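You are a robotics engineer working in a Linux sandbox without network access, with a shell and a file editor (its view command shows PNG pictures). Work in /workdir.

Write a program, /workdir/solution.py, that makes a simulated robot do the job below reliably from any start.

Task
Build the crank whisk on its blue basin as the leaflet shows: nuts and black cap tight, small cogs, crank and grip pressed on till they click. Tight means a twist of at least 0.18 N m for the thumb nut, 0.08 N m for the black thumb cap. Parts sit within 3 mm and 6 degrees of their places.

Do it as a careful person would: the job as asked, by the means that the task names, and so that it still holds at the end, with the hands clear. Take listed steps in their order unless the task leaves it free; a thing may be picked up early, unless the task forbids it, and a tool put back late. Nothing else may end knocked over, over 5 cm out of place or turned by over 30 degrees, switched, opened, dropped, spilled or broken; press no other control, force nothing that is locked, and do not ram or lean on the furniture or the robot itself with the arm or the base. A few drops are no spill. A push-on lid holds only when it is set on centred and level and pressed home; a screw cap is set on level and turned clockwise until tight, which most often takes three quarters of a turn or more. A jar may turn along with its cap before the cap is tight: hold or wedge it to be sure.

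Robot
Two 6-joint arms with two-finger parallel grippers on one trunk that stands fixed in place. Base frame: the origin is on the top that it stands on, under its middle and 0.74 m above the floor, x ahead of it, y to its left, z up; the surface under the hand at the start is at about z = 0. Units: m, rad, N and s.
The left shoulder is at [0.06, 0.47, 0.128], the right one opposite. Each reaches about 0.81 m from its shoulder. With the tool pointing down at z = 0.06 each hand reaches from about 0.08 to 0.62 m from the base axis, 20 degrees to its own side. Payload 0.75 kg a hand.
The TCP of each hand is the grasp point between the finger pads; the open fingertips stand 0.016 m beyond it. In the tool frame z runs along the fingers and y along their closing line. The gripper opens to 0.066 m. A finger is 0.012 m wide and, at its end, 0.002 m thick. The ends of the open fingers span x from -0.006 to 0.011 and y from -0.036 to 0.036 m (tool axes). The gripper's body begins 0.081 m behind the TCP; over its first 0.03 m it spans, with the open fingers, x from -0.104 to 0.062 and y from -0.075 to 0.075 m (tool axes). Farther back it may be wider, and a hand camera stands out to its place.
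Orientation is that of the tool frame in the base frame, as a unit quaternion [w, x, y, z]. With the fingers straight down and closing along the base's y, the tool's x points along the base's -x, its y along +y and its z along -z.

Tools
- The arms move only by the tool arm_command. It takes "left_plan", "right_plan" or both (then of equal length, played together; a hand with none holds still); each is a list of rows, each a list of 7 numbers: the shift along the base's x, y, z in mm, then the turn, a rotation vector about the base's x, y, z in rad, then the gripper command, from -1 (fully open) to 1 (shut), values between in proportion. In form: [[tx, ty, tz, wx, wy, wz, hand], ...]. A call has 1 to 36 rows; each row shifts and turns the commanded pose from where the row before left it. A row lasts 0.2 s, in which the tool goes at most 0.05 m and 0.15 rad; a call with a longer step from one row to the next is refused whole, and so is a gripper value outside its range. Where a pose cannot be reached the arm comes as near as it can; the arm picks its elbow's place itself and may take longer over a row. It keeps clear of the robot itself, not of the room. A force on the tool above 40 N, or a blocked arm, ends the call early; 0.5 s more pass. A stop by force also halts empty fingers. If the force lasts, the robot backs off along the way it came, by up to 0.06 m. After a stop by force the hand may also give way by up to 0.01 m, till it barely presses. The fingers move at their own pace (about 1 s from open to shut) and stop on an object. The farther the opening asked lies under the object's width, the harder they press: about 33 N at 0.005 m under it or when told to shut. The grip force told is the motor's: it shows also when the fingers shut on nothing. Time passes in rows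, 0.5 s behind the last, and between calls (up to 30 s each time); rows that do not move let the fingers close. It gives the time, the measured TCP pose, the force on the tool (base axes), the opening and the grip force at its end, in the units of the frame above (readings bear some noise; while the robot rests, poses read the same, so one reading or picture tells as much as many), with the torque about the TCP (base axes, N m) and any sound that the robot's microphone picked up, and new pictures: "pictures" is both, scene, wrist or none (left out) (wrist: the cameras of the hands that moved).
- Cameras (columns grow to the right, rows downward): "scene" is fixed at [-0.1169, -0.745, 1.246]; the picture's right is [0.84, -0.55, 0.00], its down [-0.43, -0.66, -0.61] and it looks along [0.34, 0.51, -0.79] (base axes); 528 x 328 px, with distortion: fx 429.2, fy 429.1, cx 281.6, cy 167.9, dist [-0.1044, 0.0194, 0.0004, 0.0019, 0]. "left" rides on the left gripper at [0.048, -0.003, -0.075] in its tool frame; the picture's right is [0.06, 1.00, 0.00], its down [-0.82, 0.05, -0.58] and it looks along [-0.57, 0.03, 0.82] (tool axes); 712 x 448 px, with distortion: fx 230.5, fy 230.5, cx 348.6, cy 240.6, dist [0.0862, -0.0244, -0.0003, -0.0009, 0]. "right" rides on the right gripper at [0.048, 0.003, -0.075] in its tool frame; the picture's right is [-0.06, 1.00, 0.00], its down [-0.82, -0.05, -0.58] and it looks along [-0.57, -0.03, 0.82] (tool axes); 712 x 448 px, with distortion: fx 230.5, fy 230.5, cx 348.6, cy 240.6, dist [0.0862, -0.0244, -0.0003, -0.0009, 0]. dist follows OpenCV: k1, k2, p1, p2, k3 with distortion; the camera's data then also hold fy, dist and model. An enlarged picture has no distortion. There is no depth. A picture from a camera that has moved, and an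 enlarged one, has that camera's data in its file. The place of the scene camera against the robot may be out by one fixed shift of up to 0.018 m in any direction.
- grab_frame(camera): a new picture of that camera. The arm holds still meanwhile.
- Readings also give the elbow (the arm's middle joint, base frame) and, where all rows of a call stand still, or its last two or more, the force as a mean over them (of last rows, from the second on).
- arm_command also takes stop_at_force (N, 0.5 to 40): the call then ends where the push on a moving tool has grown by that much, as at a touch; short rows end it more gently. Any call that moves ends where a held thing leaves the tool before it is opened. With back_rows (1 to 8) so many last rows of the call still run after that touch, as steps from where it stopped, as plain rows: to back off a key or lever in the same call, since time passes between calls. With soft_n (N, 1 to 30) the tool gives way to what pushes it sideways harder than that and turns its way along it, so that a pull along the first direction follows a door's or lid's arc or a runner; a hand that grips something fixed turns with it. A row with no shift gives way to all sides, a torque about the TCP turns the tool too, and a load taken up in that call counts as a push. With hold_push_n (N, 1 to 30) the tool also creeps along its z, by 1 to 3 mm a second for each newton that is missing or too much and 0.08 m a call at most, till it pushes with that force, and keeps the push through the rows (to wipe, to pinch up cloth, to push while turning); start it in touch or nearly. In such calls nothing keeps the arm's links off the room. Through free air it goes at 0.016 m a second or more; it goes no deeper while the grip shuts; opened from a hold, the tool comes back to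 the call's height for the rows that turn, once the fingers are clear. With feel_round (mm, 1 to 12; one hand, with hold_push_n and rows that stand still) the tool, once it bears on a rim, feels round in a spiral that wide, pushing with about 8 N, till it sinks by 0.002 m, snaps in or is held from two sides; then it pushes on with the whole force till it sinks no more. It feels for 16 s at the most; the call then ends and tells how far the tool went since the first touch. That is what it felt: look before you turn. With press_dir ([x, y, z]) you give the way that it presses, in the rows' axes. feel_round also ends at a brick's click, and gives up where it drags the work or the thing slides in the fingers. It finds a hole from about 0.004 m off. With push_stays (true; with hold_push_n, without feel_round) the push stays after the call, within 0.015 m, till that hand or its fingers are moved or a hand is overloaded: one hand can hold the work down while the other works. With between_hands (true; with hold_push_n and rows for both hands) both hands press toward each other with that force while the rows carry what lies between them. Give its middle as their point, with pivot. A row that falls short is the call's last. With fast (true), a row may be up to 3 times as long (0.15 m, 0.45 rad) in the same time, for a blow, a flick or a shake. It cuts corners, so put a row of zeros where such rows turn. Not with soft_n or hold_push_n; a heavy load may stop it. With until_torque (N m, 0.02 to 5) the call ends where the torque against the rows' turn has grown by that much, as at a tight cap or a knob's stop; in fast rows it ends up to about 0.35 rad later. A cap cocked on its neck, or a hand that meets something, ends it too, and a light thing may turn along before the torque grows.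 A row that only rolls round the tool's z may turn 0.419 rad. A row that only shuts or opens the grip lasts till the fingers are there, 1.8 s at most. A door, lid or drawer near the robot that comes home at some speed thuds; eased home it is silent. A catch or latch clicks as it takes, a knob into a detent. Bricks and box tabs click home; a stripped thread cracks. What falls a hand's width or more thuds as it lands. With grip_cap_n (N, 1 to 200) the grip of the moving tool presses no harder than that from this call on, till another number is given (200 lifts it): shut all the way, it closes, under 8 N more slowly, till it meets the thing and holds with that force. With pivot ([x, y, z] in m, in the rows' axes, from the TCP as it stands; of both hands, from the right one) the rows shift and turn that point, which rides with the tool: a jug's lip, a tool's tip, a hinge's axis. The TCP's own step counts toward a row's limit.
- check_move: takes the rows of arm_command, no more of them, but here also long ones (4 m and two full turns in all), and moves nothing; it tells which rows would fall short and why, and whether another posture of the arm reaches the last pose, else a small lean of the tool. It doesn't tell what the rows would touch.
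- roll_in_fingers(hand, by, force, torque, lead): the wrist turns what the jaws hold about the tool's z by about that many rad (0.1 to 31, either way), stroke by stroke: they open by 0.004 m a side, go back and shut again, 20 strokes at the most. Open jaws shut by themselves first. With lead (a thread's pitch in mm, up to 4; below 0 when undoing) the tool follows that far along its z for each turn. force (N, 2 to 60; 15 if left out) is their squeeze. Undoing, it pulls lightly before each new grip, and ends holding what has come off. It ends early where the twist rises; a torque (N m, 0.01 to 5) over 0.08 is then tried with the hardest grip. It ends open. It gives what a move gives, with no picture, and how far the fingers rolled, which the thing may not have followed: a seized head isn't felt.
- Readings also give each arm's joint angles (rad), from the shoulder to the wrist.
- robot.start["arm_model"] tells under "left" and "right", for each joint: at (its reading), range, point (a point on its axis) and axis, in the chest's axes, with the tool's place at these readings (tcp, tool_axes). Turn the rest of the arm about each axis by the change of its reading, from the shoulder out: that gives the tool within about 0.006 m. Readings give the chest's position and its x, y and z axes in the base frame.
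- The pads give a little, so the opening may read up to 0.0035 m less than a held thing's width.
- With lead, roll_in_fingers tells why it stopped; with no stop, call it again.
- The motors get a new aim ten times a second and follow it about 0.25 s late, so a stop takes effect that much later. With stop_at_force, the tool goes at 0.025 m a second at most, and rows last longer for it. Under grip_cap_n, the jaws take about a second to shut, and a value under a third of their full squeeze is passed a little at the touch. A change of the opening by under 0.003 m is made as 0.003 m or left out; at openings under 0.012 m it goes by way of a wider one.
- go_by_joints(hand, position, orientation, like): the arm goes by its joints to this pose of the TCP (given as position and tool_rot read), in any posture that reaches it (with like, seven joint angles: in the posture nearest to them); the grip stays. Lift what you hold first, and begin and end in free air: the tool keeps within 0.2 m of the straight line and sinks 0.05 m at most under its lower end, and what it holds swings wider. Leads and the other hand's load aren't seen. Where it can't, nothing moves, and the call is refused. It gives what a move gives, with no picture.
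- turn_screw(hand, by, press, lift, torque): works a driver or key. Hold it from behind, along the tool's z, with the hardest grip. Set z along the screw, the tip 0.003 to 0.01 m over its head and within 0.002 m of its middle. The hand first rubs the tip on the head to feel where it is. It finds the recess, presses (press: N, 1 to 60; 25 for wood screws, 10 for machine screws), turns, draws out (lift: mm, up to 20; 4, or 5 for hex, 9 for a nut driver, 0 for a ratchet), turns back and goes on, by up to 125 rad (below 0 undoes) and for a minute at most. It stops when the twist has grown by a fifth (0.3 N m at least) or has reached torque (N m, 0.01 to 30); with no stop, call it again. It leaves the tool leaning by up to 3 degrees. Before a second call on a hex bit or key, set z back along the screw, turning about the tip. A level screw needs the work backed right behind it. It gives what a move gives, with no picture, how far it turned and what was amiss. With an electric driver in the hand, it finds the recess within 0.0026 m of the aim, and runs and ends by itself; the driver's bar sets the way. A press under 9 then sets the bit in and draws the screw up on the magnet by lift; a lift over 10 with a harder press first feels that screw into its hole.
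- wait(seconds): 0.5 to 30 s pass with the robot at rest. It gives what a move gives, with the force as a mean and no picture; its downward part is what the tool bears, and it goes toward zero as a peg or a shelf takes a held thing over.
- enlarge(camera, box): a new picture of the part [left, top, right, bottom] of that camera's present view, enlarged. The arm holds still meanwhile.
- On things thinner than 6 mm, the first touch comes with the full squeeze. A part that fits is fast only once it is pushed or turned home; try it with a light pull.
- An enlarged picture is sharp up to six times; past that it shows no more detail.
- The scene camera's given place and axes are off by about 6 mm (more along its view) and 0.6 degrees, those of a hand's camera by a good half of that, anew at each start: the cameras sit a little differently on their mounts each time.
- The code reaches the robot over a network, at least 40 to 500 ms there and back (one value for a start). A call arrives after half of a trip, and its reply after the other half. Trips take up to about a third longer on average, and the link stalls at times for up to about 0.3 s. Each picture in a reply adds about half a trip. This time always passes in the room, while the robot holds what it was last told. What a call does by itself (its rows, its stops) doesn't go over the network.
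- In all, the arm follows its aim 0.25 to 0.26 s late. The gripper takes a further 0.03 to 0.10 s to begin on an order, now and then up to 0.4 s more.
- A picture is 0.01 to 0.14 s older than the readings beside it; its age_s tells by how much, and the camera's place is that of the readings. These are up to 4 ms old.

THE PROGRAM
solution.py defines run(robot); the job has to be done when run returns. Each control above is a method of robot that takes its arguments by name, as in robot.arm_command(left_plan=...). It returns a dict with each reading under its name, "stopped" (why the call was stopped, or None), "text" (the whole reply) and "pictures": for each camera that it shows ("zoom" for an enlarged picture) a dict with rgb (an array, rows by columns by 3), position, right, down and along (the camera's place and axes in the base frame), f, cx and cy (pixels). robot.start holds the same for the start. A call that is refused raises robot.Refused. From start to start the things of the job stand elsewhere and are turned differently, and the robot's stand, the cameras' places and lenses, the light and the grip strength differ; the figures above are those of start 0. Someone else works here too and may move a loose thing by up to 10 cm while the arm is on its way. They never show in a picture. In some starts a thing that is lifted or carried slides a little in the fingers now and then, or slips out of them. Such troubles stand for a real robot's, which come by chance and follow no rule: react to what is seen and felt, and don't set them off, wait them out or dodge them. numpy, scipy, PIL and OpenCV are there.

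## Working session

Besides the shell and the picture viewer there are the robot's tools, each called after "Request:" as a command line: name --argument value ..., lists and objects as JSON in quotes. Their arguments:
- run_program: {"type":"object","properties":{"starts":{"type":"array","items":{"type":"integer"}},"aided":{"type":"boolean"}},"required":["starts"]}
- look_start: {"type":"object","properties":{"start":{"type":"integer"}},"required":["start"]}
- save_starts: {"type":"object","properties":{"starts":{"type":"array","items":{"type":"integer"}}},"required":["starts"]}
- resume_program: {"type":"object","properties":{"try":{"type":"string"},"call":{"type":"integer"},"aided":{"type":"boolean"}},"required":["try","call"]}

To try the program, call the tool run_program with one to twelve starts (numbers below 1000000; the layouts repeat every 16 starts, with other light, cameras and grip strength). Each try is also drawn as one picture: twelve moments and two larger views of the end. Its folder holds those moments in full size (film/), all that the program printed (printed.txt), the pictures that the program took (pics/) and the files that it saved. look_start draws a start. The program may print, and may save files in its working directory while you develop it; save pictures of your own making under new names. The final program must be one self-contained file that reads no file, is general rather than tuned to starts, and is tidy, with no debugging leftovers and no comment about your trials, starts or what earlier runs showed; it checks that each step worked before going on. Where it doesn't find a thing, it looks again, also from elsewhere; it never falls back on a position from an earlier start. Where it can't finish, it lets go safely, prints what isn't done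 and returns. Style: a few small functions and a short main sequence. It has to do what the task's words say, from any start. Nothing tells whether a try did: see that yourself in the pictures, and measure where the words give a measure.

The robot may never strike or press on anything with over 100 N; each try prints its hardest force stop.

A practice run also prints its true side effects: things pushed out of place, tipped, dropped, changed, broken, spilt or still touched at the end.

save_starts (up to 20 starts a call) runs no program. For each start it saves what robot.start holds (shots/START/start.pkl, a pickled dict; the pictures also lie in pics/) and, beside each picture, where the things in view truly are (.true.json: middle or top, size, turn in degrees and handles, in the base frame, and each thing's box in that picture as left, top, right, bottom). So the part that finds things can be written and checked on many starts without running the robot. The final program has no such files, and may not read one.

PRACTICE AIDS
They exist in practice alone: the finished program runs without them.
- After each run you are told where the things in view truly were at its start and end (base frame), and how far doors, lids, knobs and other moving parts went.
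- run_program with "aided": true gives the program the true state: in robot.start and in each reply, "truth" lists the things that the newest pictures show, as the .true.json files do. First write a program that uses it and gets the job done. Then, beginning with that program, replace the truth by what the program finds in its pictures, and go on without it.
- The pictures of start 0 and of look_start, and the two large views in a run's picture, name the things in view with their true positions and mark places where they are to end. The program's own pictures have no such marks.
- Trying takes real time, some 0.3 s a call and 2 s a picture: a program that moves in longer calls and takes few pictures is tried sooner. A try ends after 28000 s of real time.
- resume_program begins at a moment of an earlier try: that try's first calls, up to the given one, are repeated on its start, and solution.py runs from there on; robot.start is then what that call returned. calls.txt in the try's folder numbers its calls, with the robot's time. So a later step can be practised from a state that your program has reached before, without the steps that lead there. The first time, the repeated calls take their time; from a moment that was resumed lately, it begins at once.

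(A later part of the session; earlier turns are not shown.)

Request:
run_program --starts '[32,33,34,35,36,37,38,39]' --aided true

```text
start 32: the program ran to its end; ended at 282 s after 221 calls; force stops 0; side effects: none; picture: runs/031_start32/film.png
truly, at the start (base frame, m): eared whisking basin middle [0.345, 0.0, 0.072], turned -90.0 degrees; whisk bridge middle [0.335, 0.3, 0.061], turned -90.0 degrees; wire beater middle [0.504, 0.146, 0.068], turned 80.0 degrees; wire beater middle [0.473, 0.341, 0.068], turned 51.0 degrees; splash guard middle [0.457, -0.225, 0.027], turned -90.0 degrees; splash guard middle [0.198, -0.125, 0.027], turned -83.0 degrees; drive cog middle [0.384, -0.298, 0.038], turned -108.0 degrees; cog housing middle [0.459, -0.434, 0.026], turned 110.0 degrees; small cog middle [0.204, -0.021, 0.022], turned -89.0 degrees; thumb nut middle [0.267, 0.169, 0.02], turned -70.0 degrees; small cog middle [0.47, -0.334, 0.022], turned 143.0 degrees; thumb nut middle [0.215, 0.165, 0.02], turned -175.0 degrees; crank arm middle [0.223, -0.302, 0.027], turned 152.0 degrees; black thumb cap middle [0.236, 0.236, 0.021], turned -98.0 degrees; crank grip middle [0.309, -0.412, 0.025], turned 77.0 degrees; whisk board middle [0.345, 0.0, 0.016], turned -90.0 degrees
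truly, at the end (base frame, m): eared whisking basin middle [0.345, 0.0, 0.072], turned -90.0 degrees; whisk bridge middle [0.335, 0.3, 0.061], turned -90.0 degrees; wire beater middle [0.504, 0.146, 0.068], turned 80.0 degrees; wire beater middle [0.473, 0.341, 0.068], turned 51.0 degrees; splash guard middle [0.457, -0.225, 0.027], turned -90.0 degrees; splash guard middle [0.198, -0.125, 0.027], turned -83.0 degrees; drive cog middle [0.384, -0.298, 0.038], turned -108.0 degrees; cog housing middle [0.459, -0.434, 0.026], turned 110.0 degrees; small cog middle [0.204, -0.021, 0.022], turned -89.0 degrees; thumb nut middle [0.267, 0.169, 0.02], turned -70.0 degrees; small cog middle [0.47, -0.334, 0.022], turned 143.0 degrees; thumb nut middle [0.215, 0.165, 0.02], turned -175.0 degrees; crank arm middle [0.223, -0.302, 0.027], turned 152.0 degrees; black thumb cap middle [0.236, 0.236, 0.021], turned -98.0 degrees; crank grip middle [0.309, -0.412, 0.025], turned 77.0 degrees; whisk leaflet middle [0.632, -0.227, 0.133], turned -90.0 degrees

start 33: the program ran to its end; ended at 298 s after 214 calls; force stops 0; side effects: none; picture: runs/031_start33/film.png
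truly, at the start (base frame, m): eared whisking basin middle [0.345, 0.0, 0.072], turned -90.0 degrees; whisk bridge middle [0.335, 0.3, 0.061], turned -90.0 degrees; wire beater middle [0.48, 0.186, 0.068], turned 29.0 degrees; wire beater middle [0.422, 0.367, 0.068], turned 119.0 degrees; splash guard middle [0.457, -0.225, 0.027], turned -90.0 degrees; splash guard middle [0.367, -0.225, 0.027], turned -90.0 degrees; drive cog middle [0.221, -0.24, 0.038], turned 47.0 degrees; cog housing middle [0.455, -0.39, 0.026], turned -90.0 degrees; small cog middle [0.168, 0.069, 0.016], turned 101.0 degrees; thumb nut middle [0.409, 0.164, 0.02], turned -129.0 degrees; small cog middle [0.2, 0.02, 0.022], turned -44.0 degrees; thumb nut middle [0.214, 0.146, 0.02], turned 127.0 degrees; crank arm middle [0.281, -0.349, 0.027], turned -164.0 degrees; black thumb cap middle [0.25, 0.423, 0.021], turned -78.0 degrees; crank grip middle [0.29, -0.425, 0.024], turned -16.0 degrees; whisk board middle [0.345, 0.0, 0.016], turned -90.0 degrees
truly, at the end (base frame, m): eared whisking basin middle [0.345, 0.0, 0.072], turned -90.0 degrees; whisk bridge middle [0.335, 0.3, 0.061], turned -90.0 degrees; wire beater middle [0.48, 0.186, 0.068], turned 29.0 degrees; wire beater middle [0.422, 0.367, 0.068], turned 119.0 degrees; splash guard middle [0.457, -0.225, 0.027], turned -90.0 degrees; splash guard middle [0.367, -0.225, 0.027], turned -90.0 degrees; drive cog middle [0.221, -0.24, 0.038], turned 47.0 degrees; cog housing middle [0.455, -0.39, 0.026], turned -90.0 degrees; small cog middle [0.168, 0.069, 0.016], turned 101.0 degrees; thumb nut middle [0.409, 0.164, 0.02], turned -129.0 degrees; small cog middle [0.2, 0.02, 0.022], turned -44.0 degrees; thumb nut middle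 [0.214, 0.146, 0.02], turned 127.0 degrees; crank arm middle [0.281, -0.349, 0.027], turned -164.0 degrees; black thumb cap middle [0.25, 0.423, 0.021], turned -78.0 degrees; crank grip middle [0.29, -0.425, 0.024], turned -16.0 degrees; whisk leaflet middle [0.627, -0.316, 0.133], turned -91.0 degrees

start 34: the program ran to its end; ended at 266 s after 219 calls; force stops 0; side effects: none; picture: runs/031_start34/film.png
truly, at the start (base frame, m): eared whisking basin middle [0.345, 0.05, 0.072], turned -90.0 degrees; whisk bridge middle [0.335, 0.35, 0.061], turned -90.0 degrees; wire beater middle [0.47, 0.219, 0.068], turned 6.0 degrees; wire beater middle [0.492, 0.338, 0.068], turned -115.0 degrees; splash guard middle [0.457, -0.175, 0.027], turned -90.0 degrees; splash guard middle [0.264, -0.215, 0.027], turned -65.0 degrees; drive cog middle [0.263, -0.429, 0.032], turned -6.0 degrees; cog housing middle [0.414, -0.33, 0.026], turned 58.0 degrees; small cog middle [0.326, -0.343, 0.022], turned 148.0 degrees; thumb nut middle [0.166, 0.249, 0.008], turned 165.0 degrees; small cog middle [0.218, 0.011, 0.022], turned -70.0 degrees; thumb nut middle [0.259, 0.438, 0.02], turned 59.0 degrees; crank arm middle [0.162, -0.112, 0.019], turned 88.0 degrees; black thumb cap middle [0.41, 0.389, 0.021], turned -67.0 degrees; crank grip middle [0.232, -0.365, 0.024], turned -82.0 degrees; whisk board middle [0.345, 0.05, 0.016], turned -90.0 degrees
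truly, at the end (base frame, m): eared whisking basin middle [0.345, 0.05, 0.072], turned -90.0 degrees; whisk bridge middle [0.335, 0.35, 0.061], turned -90.0 degrees; wire beater middle [0.47, 0.219, 0.068], turned 6.0 degrees; wire beater middle [0.492, 0.338, 0.068], turned -115.0 degrees; splash guard middle [0.457, -0.175, 0.027], turned -90.0 degrees; splash guard middle [0.264, -0.215, 0.027], turned -65.0 degrees; drive cog middle [0.263, -0.429, 0.032], turned -6.0 degrees; cog housing middle [0.414, -0.33, 0.026], turned 58.0 degrees; small cog middle [0.326, -0.343, 0.022], turned 148.0 degrees; thumb nut middle [0.166, 0.249, 0.008], turned 165.0 degrees; small cog middle [0.218, 0.011, 0.022], turned -70.0 degrees; thumb nut middle [0.259, 0.438, 0.02], turned 59.0 degrees; crank arm middle [0.162, -0.112, 0.019], turned 88.0 degrees; black thumb cap middle [0.41, 0.389, 0.021], turned -67.0 degrees; crank grip middle [0.232, -0.365, 0.024], turned -82.0 degrees; whisk board middle [0.345, 0.05, 0.016], turned -90.0 degrees

start 35: the program ran to its end; ended at 285 s after 220 calls; force stops 0; side effects: none; picture: runs/031_start35/film.png
truly, at the start (base frame, m): eared whisking basin middle [0.345, 0.0, 0.072], turned -90.0 degrees; whisk bridge middle [0.335, 0.3, 0.061], turned -90.0 degrees; wire beater middle [0.468, 0.19, 0.068], turned -53.0 degrees; wire beater middle [0.06, 0.279, 0.022], turned -111.0 degrees; splash guard middle [0.457, -0.225, 0.027], turned -90.0 degrees; splash guard middle [0.367, -0.225, 0.027], turned -90.0 degrees; drive cog middle [0.273, -0.48, 0.032], turned -87.0 degrees; cog housing middle [0.443, -0.435, 0.026], turned -69.0 degrees; small cog middle [0.184, -0.241, 0.022], turned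 116.0 degrees; thumb nut middle [0.183, -0.051, 0.02], turned -139.0 degrees; small cog middle [0.231, -0.121, 0.022], turned 86.0 degrees; thumb nut middle [0.417, 0.356, 0.02], turned 2.0 degrees; crank arm middle [0.349, -0.433, 0.027], turned -61.0 degrees; black thumb cap middle [0.215, 0.386, 0.021], turned -36.0 degrees; crank grip middle [0.289, -0.35, 0.024], turned 84.0 degrees; whisk board middle [0.345, 0.0, 0.016], turned -90.0 degrees
truly, at the end (base frame, m): eared whisking basin middle [0.345, 0.0, 0.072], turned -90.0 degrees; whisk bridge middle [0.335, 0.3, 0.061], turned -90.0 degrees; wire beater middle [0.468, 0.19, 0.068], turned -53.0 degrees; wire beater middle [0.06, 0.279, 0.022], turned -111.0 degrees; splash guard middle [0.457, -0.225, 0.027], turned -90.0 degrees; splash guard middle [0.367, -0.225, 0.027], turned -90.0 degrees; drive cog middle [0.273, -0.48, 0.032], turned -87.0 degrees; cog housing middle [0.443, -0.435, 0.026], turned -69.0 degrees; small cog middle [0.184, -0.241, 0.022], turned 116.0 degrees; thumb nut middle [0.183, -0.051, 0.02], turned -139.0 degrees; small cog middle [0.231, -0.121, 0.022], turned 86.0 degrees; thumb nut middle [0.417, 0.356, 0.02], turned 2.0 degrees; crank arm middle [0.349, -0.433, 0.027], turned -61.0 degrees; black thumb cap middle [0.215, 0.386, 0.021], turned -36.0 degrees; crank grip middle [0.289, -0.35, 0.024], turned 84.0 degrees

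start 36: the program ran to its end; ended at 285 s after 239 calls; force stops 0; side effects: none; picture: runs/031_start36/film.png
truly, at the start (base frame, m): eared whisking basin middle [0.345, 0.0, 0.072], turned -90.0 degrees; whisk bridge middle [0.335, 0.3, 0.061], turned -90.0 degrees; wire beater middle [0.48, 0.208, 0.068], turned -153.0 degrees; wire beater middle [0.487, 0.342, 0.068], turned -55.0 degrees; splash guard middle [0.426, -0.268, 0.027], turned 100.0 degrees; splash guard middle [0.191, -0.214, 0.027], turned -104.0 degrees; drive cog middle [0.338, -0.237, 0.038], turned 146.0 degrees; cog housing middle [0.441, -0.474, 0.023], turned 7.0 degrees; small cog middle [0.192, -0.017, 0.022], turned -162.0 degrees; thumb nut middle [0.31, -0.145, 0.02], turned 4.0 degrees; small cog middle [0.395, -0.158, 0.022], turned -128.0 degrees; thumb nut middle [0.273, 0.249, 0.02], turned 59.0 degrees; crank arm middle [0.321, -0.319, 0.027], turned 115.0 degrees; black thumb cap middle [0.233, 0.055, 0.021], turned -47.0 degrees; crank grip middle [0.228, -0.334, 0.024], turned 90.0 degrees; whisk board middle [0.345, 0.0, 0.016], turned -90.0 degrees
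truly, at the end (base frame, m): eared whisking basin middle [0.345, 0.0, 0.072], turned -90.0 degrees; whisk bridge middle [0.335, 0.3, 0.061], turned -90.0 degrees; wire beater middle [0.48, 0.208, 0.068], turned -153.0 degrees; wire beater middle [0.487, 0.342, 0.068], turned -55.0 degrees; splash guard middle [0.426, -0.268, 0.027], turned 100.0 degrees; splash guard middle [0.191, -0.214, 0.027], turned -104.0 degrees; drive cog middle [0.338, -0.237, 0.038], turned 146.0 degrees; cog housing middle [0.441, -0.474, 0.023], turned 7.0 degrees; small cog middle [0.192, -0.017, 0.022], turned -162.0 degrees; thumb nut middle [0.31, -0.145, 0.02], turned 4.0 degrees; thumb nut middle [0.273, 0.249, 0.02], turned 59.0 degrees; crank arm middle [0.321, -0.319, 0.027], turned 115.0 degrees; black thumb cap middle [0.233, 0.055, 0.021], turned -47.0 degrees; crank grip middle [0.228, -0.334, 0.024], turned 90.0 degrees; whisk leaflet middle [0.628, -0.308, 0.133], turned -89.0 degrees; whisk board middle [0.345, 0.0, 0.016], turned -90.0 degrees

start 37: the program ran to its end; ended at 388 s after 216 calls; force stops 0; side effects: none; picture: runs/031_start37/film.png
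truly, at the start (base frame, m): eared whisking basin middle [0.345, 0.0, 0.072], turned -90.0 degrees; whisk bridge middle [0.335, 0.3, 0.061], turned -90.0 degrees; wire beater middle [0.488, 0.065, 0.068], turned -14.0 degrees; wire beater middle [0.469, 0.394, 0.068], turned -90.0 degrees; splash guard middle [0.457, -0.225, 0.027], turned -90.0 degrees; splash guard middle [0.378, -0.252, 0.027], turned 94.0 degrees; drive cog middle [0.274, -0.279, 0.038], turned 118.0 degrees; cog housing middle [0.284, -0.431, 0.026], turned -120.0 degrees; small cog middle [0.203, 0.077, 0.022], turned -60.0 degrees; thumb nut middle [0.184, 0.136, 0.02], turned -35.0 degrees; small cog middle [0.453, -0.474, 0.01], turned -29.0 degrees; thumb nut middle [0.184, 0.327, 0.02], turned 113.0 degrees; crank arm middle [0.192, -0.246, 0.027], turned 118.0 degrees; black thumb cap middle [0.533, 0.277, 0.013], turned 98.0 degrees; crank grip middle [0.198, -0.129, 0.025], turned -52.0 degrees; whisk board middle [0.345, 0.0, 0.016], turned -90.0 degrees
truly, at the end (base frame, m): eared whisking basin middle [0.345, 0.0, 0.072], turned -90.0 degrees; whisk bridge middle [0.335, 0.3, 0.061], turned -90.0 degrees; wire beater middle [0.488, 0.065, 0.068], turned -14.0 degrees; wire beater middle [0.469, 0.394, 0.068], turned -90.0 degrees; splash guard middle [0.457, -0.225, 0.027], turned -90.0 degrees; splash guard middle [0.378, -0.252, 0.027], turned 94.0 degrees; drive cog middle [0.274, -0.279, 0.038], turned 118.0 degrees; cog housing middle [0.284, -0.431, 0.026], turned -120.0 degrees; small cog middle [0.203, 0.077, 0.022], turned -60.0 degrees; thumb nut middle [0.184, 0.136, 0.02], turned -35.0 degrees; small cog middle [0.453, -0.474, 0.01], turned -29.0 degrees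; thumb nut middle [0.184, 0.327, 0.02], turned 113.0 degrees; crank arm middle [0.192, -0.246, 0.027], turned 118.0 degrees; black thumb cap middle [0.533, 0.277, 0.013], turned 98.0 degrees; crank grip middle [0.198, -0.129, 0.025], turned -52.0 degrees; whisk leaflet middle [0.626, -0.27, 0.133], turned -90.0 degrees

start 38: the program ran to its end; ended at 260 s after 206 calls; force stops 0; side effects: none; picture: runs/031_start38/film.png
truly, at the start (base frame, m): eared whisking basin middle [0.345, 0.0, 0.072], turned -90.0 degrees; whisk bridge middle [0.335, 0.3, 0.061], turned -90.0 degrees; wire beater middle [0.502, 0.123, 0.068], turned 37.0 degrees; wire beater middle [0.417, 0.39, 0.068], turned 62.0 degrees; splash guard middle [0.457, -0.225, 0.027], turned -90.0 degrees; splash guard middle [0.346, -0.253, 0.027], turned -95.0 degrees; drive cog middle [0.403, -0.484, 0.031], turned -39.0 degrees; cog housing middle [0.359, -0.394, 0.026], turned 12.0 degrees; small cog middle [0.232, 0.015, 0.022], turned 140.0 degrees; thumb nut middle [0.192, 0.082, 0.02], turned -151.0 degrees; small cog middle [0.491, -0.378, 0.022], turned -169.0 degrees; thumb nut middle [0.425, 0.21, 0.02], turned -42.0 degrees; crank arm middle [0.2, -0.218, 0.027], turned 135.0 degrees; black thumb cap middle [0.209, 0.429, 0.021], turned -58.0 degrees; crank grip middle [0.293, -0.279, 0.024], turned -20.0 degrees; whisk board middle [0.345, 0.0, 0.016], turned -90.0 degrees
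truly, at the end (base frame, m): eared whisking basin middle [0.345, 0.0, 0.072], turned -90.0 degrees; whisk bridge middle [0.335, 0.3, 0.061], turned -90.0 degrees; wire beater middle [0.502, 0.123, 0.068], turned 37.0 degrees; wire beater middle [0.417, 0.39, 0.068], turned 62.0 degrees; splash guard middle [0.457, -0.225, 0.027], turned -90.0 degrees; splash guard middle [0.346, -0.253, 0.027], turned -95.0 degrees; drive cog middle [0.403, -0.484, 0.031], turned -39.0 degrees; cog housing middle [0.359, -0.394, 0.026], turned 12.0 degrees; small cog middle [0.232, 0.015, 0.022], turned 140.0 degrees; thumb nut middle [0.192, 0.082, 0.02], turned -151.0 degrees; small cog middle [0.491, -0.378, 0.022], turned -169.0 degrees; thumb nut middle [0.425, 0.21, 0.02], turned -42.0 degrees; crank arm middle [0.2, -0.218, 0.027], turned 135.0 degrees; black thumb cap middle [0.209, 0.429, 0.021], turned -58.0 degrees; crank grip middle [0.293, -0.279, 0.024], turned -20.0 degrees; whisk board middle [0.345, 0.0, 0.016], turned -90.0 degrees

start 39: the program ran to its end; ended at 321 s after 211 calls; force stops 0; side effects: none; picture: runs/031_start39/film.png
truly, at the start (base frame, m): eared whisking basin middle [0.345, -0.05, 0.072], turned -90.0 degrees; whisk bridge middle [0.335, 0.25, 0.061], turned -90.0 degrees; wire beater middle [0.478, 0.159, 0.068], turned 37.0 degrees; wire beater middle [0.184, 0.149, 0.068], turned -2.0 degrees; splash guard middle [0.426, -0.304, 0.027], turned -4.0 degrees; splash guard middle [0.24, -0.514, 0.026], turned 25.0 degrees; drive cog middle [0.189, -0.209, 0.038], turned -177.0 degrees; cog housing middle [0.455, -0.44, 0.026], turned -90.0 degrees; small cog middle [0.299, -0.197, 0.022], turned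 151.0 degrees; thumb nut middle [0.519, 0.25, 0.012], turned 104.0 degrees; small cog middle [0.169, -0.317, 0.016], turned -164.0 degrees; thumb nut middle [0.22, 0.367, 0.02], turned -123.0 degrees; crank arm middle [0.304, -0.321, 0.027], turned -65.0 degrees; black thumb cap middle [0.403, 0.328, 0.021], turned -110.0 degrees; crank grip middle [0.313, -0.419, 0.024], turned -62.0 degrees; whisk board middle [0.345, -0.05, 0.016], turned -90.0 degrees
truly, at the end (base frame, m): eared whisking basin middle [0.345, -0.05, 0.072], turned -90.0 degrees; whisk bridge middle [0.335, 0.25, 0.061], turned -90.0 degrees; wire beater middle [0.478, 0.159, 0.068], turned 37.0 degrees; wire beater middle [0.184, 0.149, 0.068], turned -2.0 degrees; splash guard middle [0.426, -0.304, 0.027], turned -4.0 degrees; splash guard middle [0.24, -0.514, 0.026], turned 25.0 degrees; drive cog middle [0.189, -0.209, 0.038], turned -177.0 degrees; cog housing middle [0.455, -0.44, 0.026], turned -90.0 degrees; small cog middle [0.299, -0.197, 0.022], turned 151.0 degrees; thumb nut middle [0.519, 0.25, 0.012], turned 104.0 degrees; small cog middle [0.169, -0.317, 0.016], turned -164.0 degrees; thumb nut middle [0.22, 0.367, 0.02], turned -123.0 degrees; crank arm middle [0.304, -0.321, 0.027], turned -65.0 degrees; black thumb cap middle [0.403, 0.328, 0.021], turned -110.0 degrees; crank grip middle [0.313, -0.419, 0.024], turned -62.0 degrees; whisk board middle [0.345, -0.05, 0.016], turned -90.0 degrees
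```

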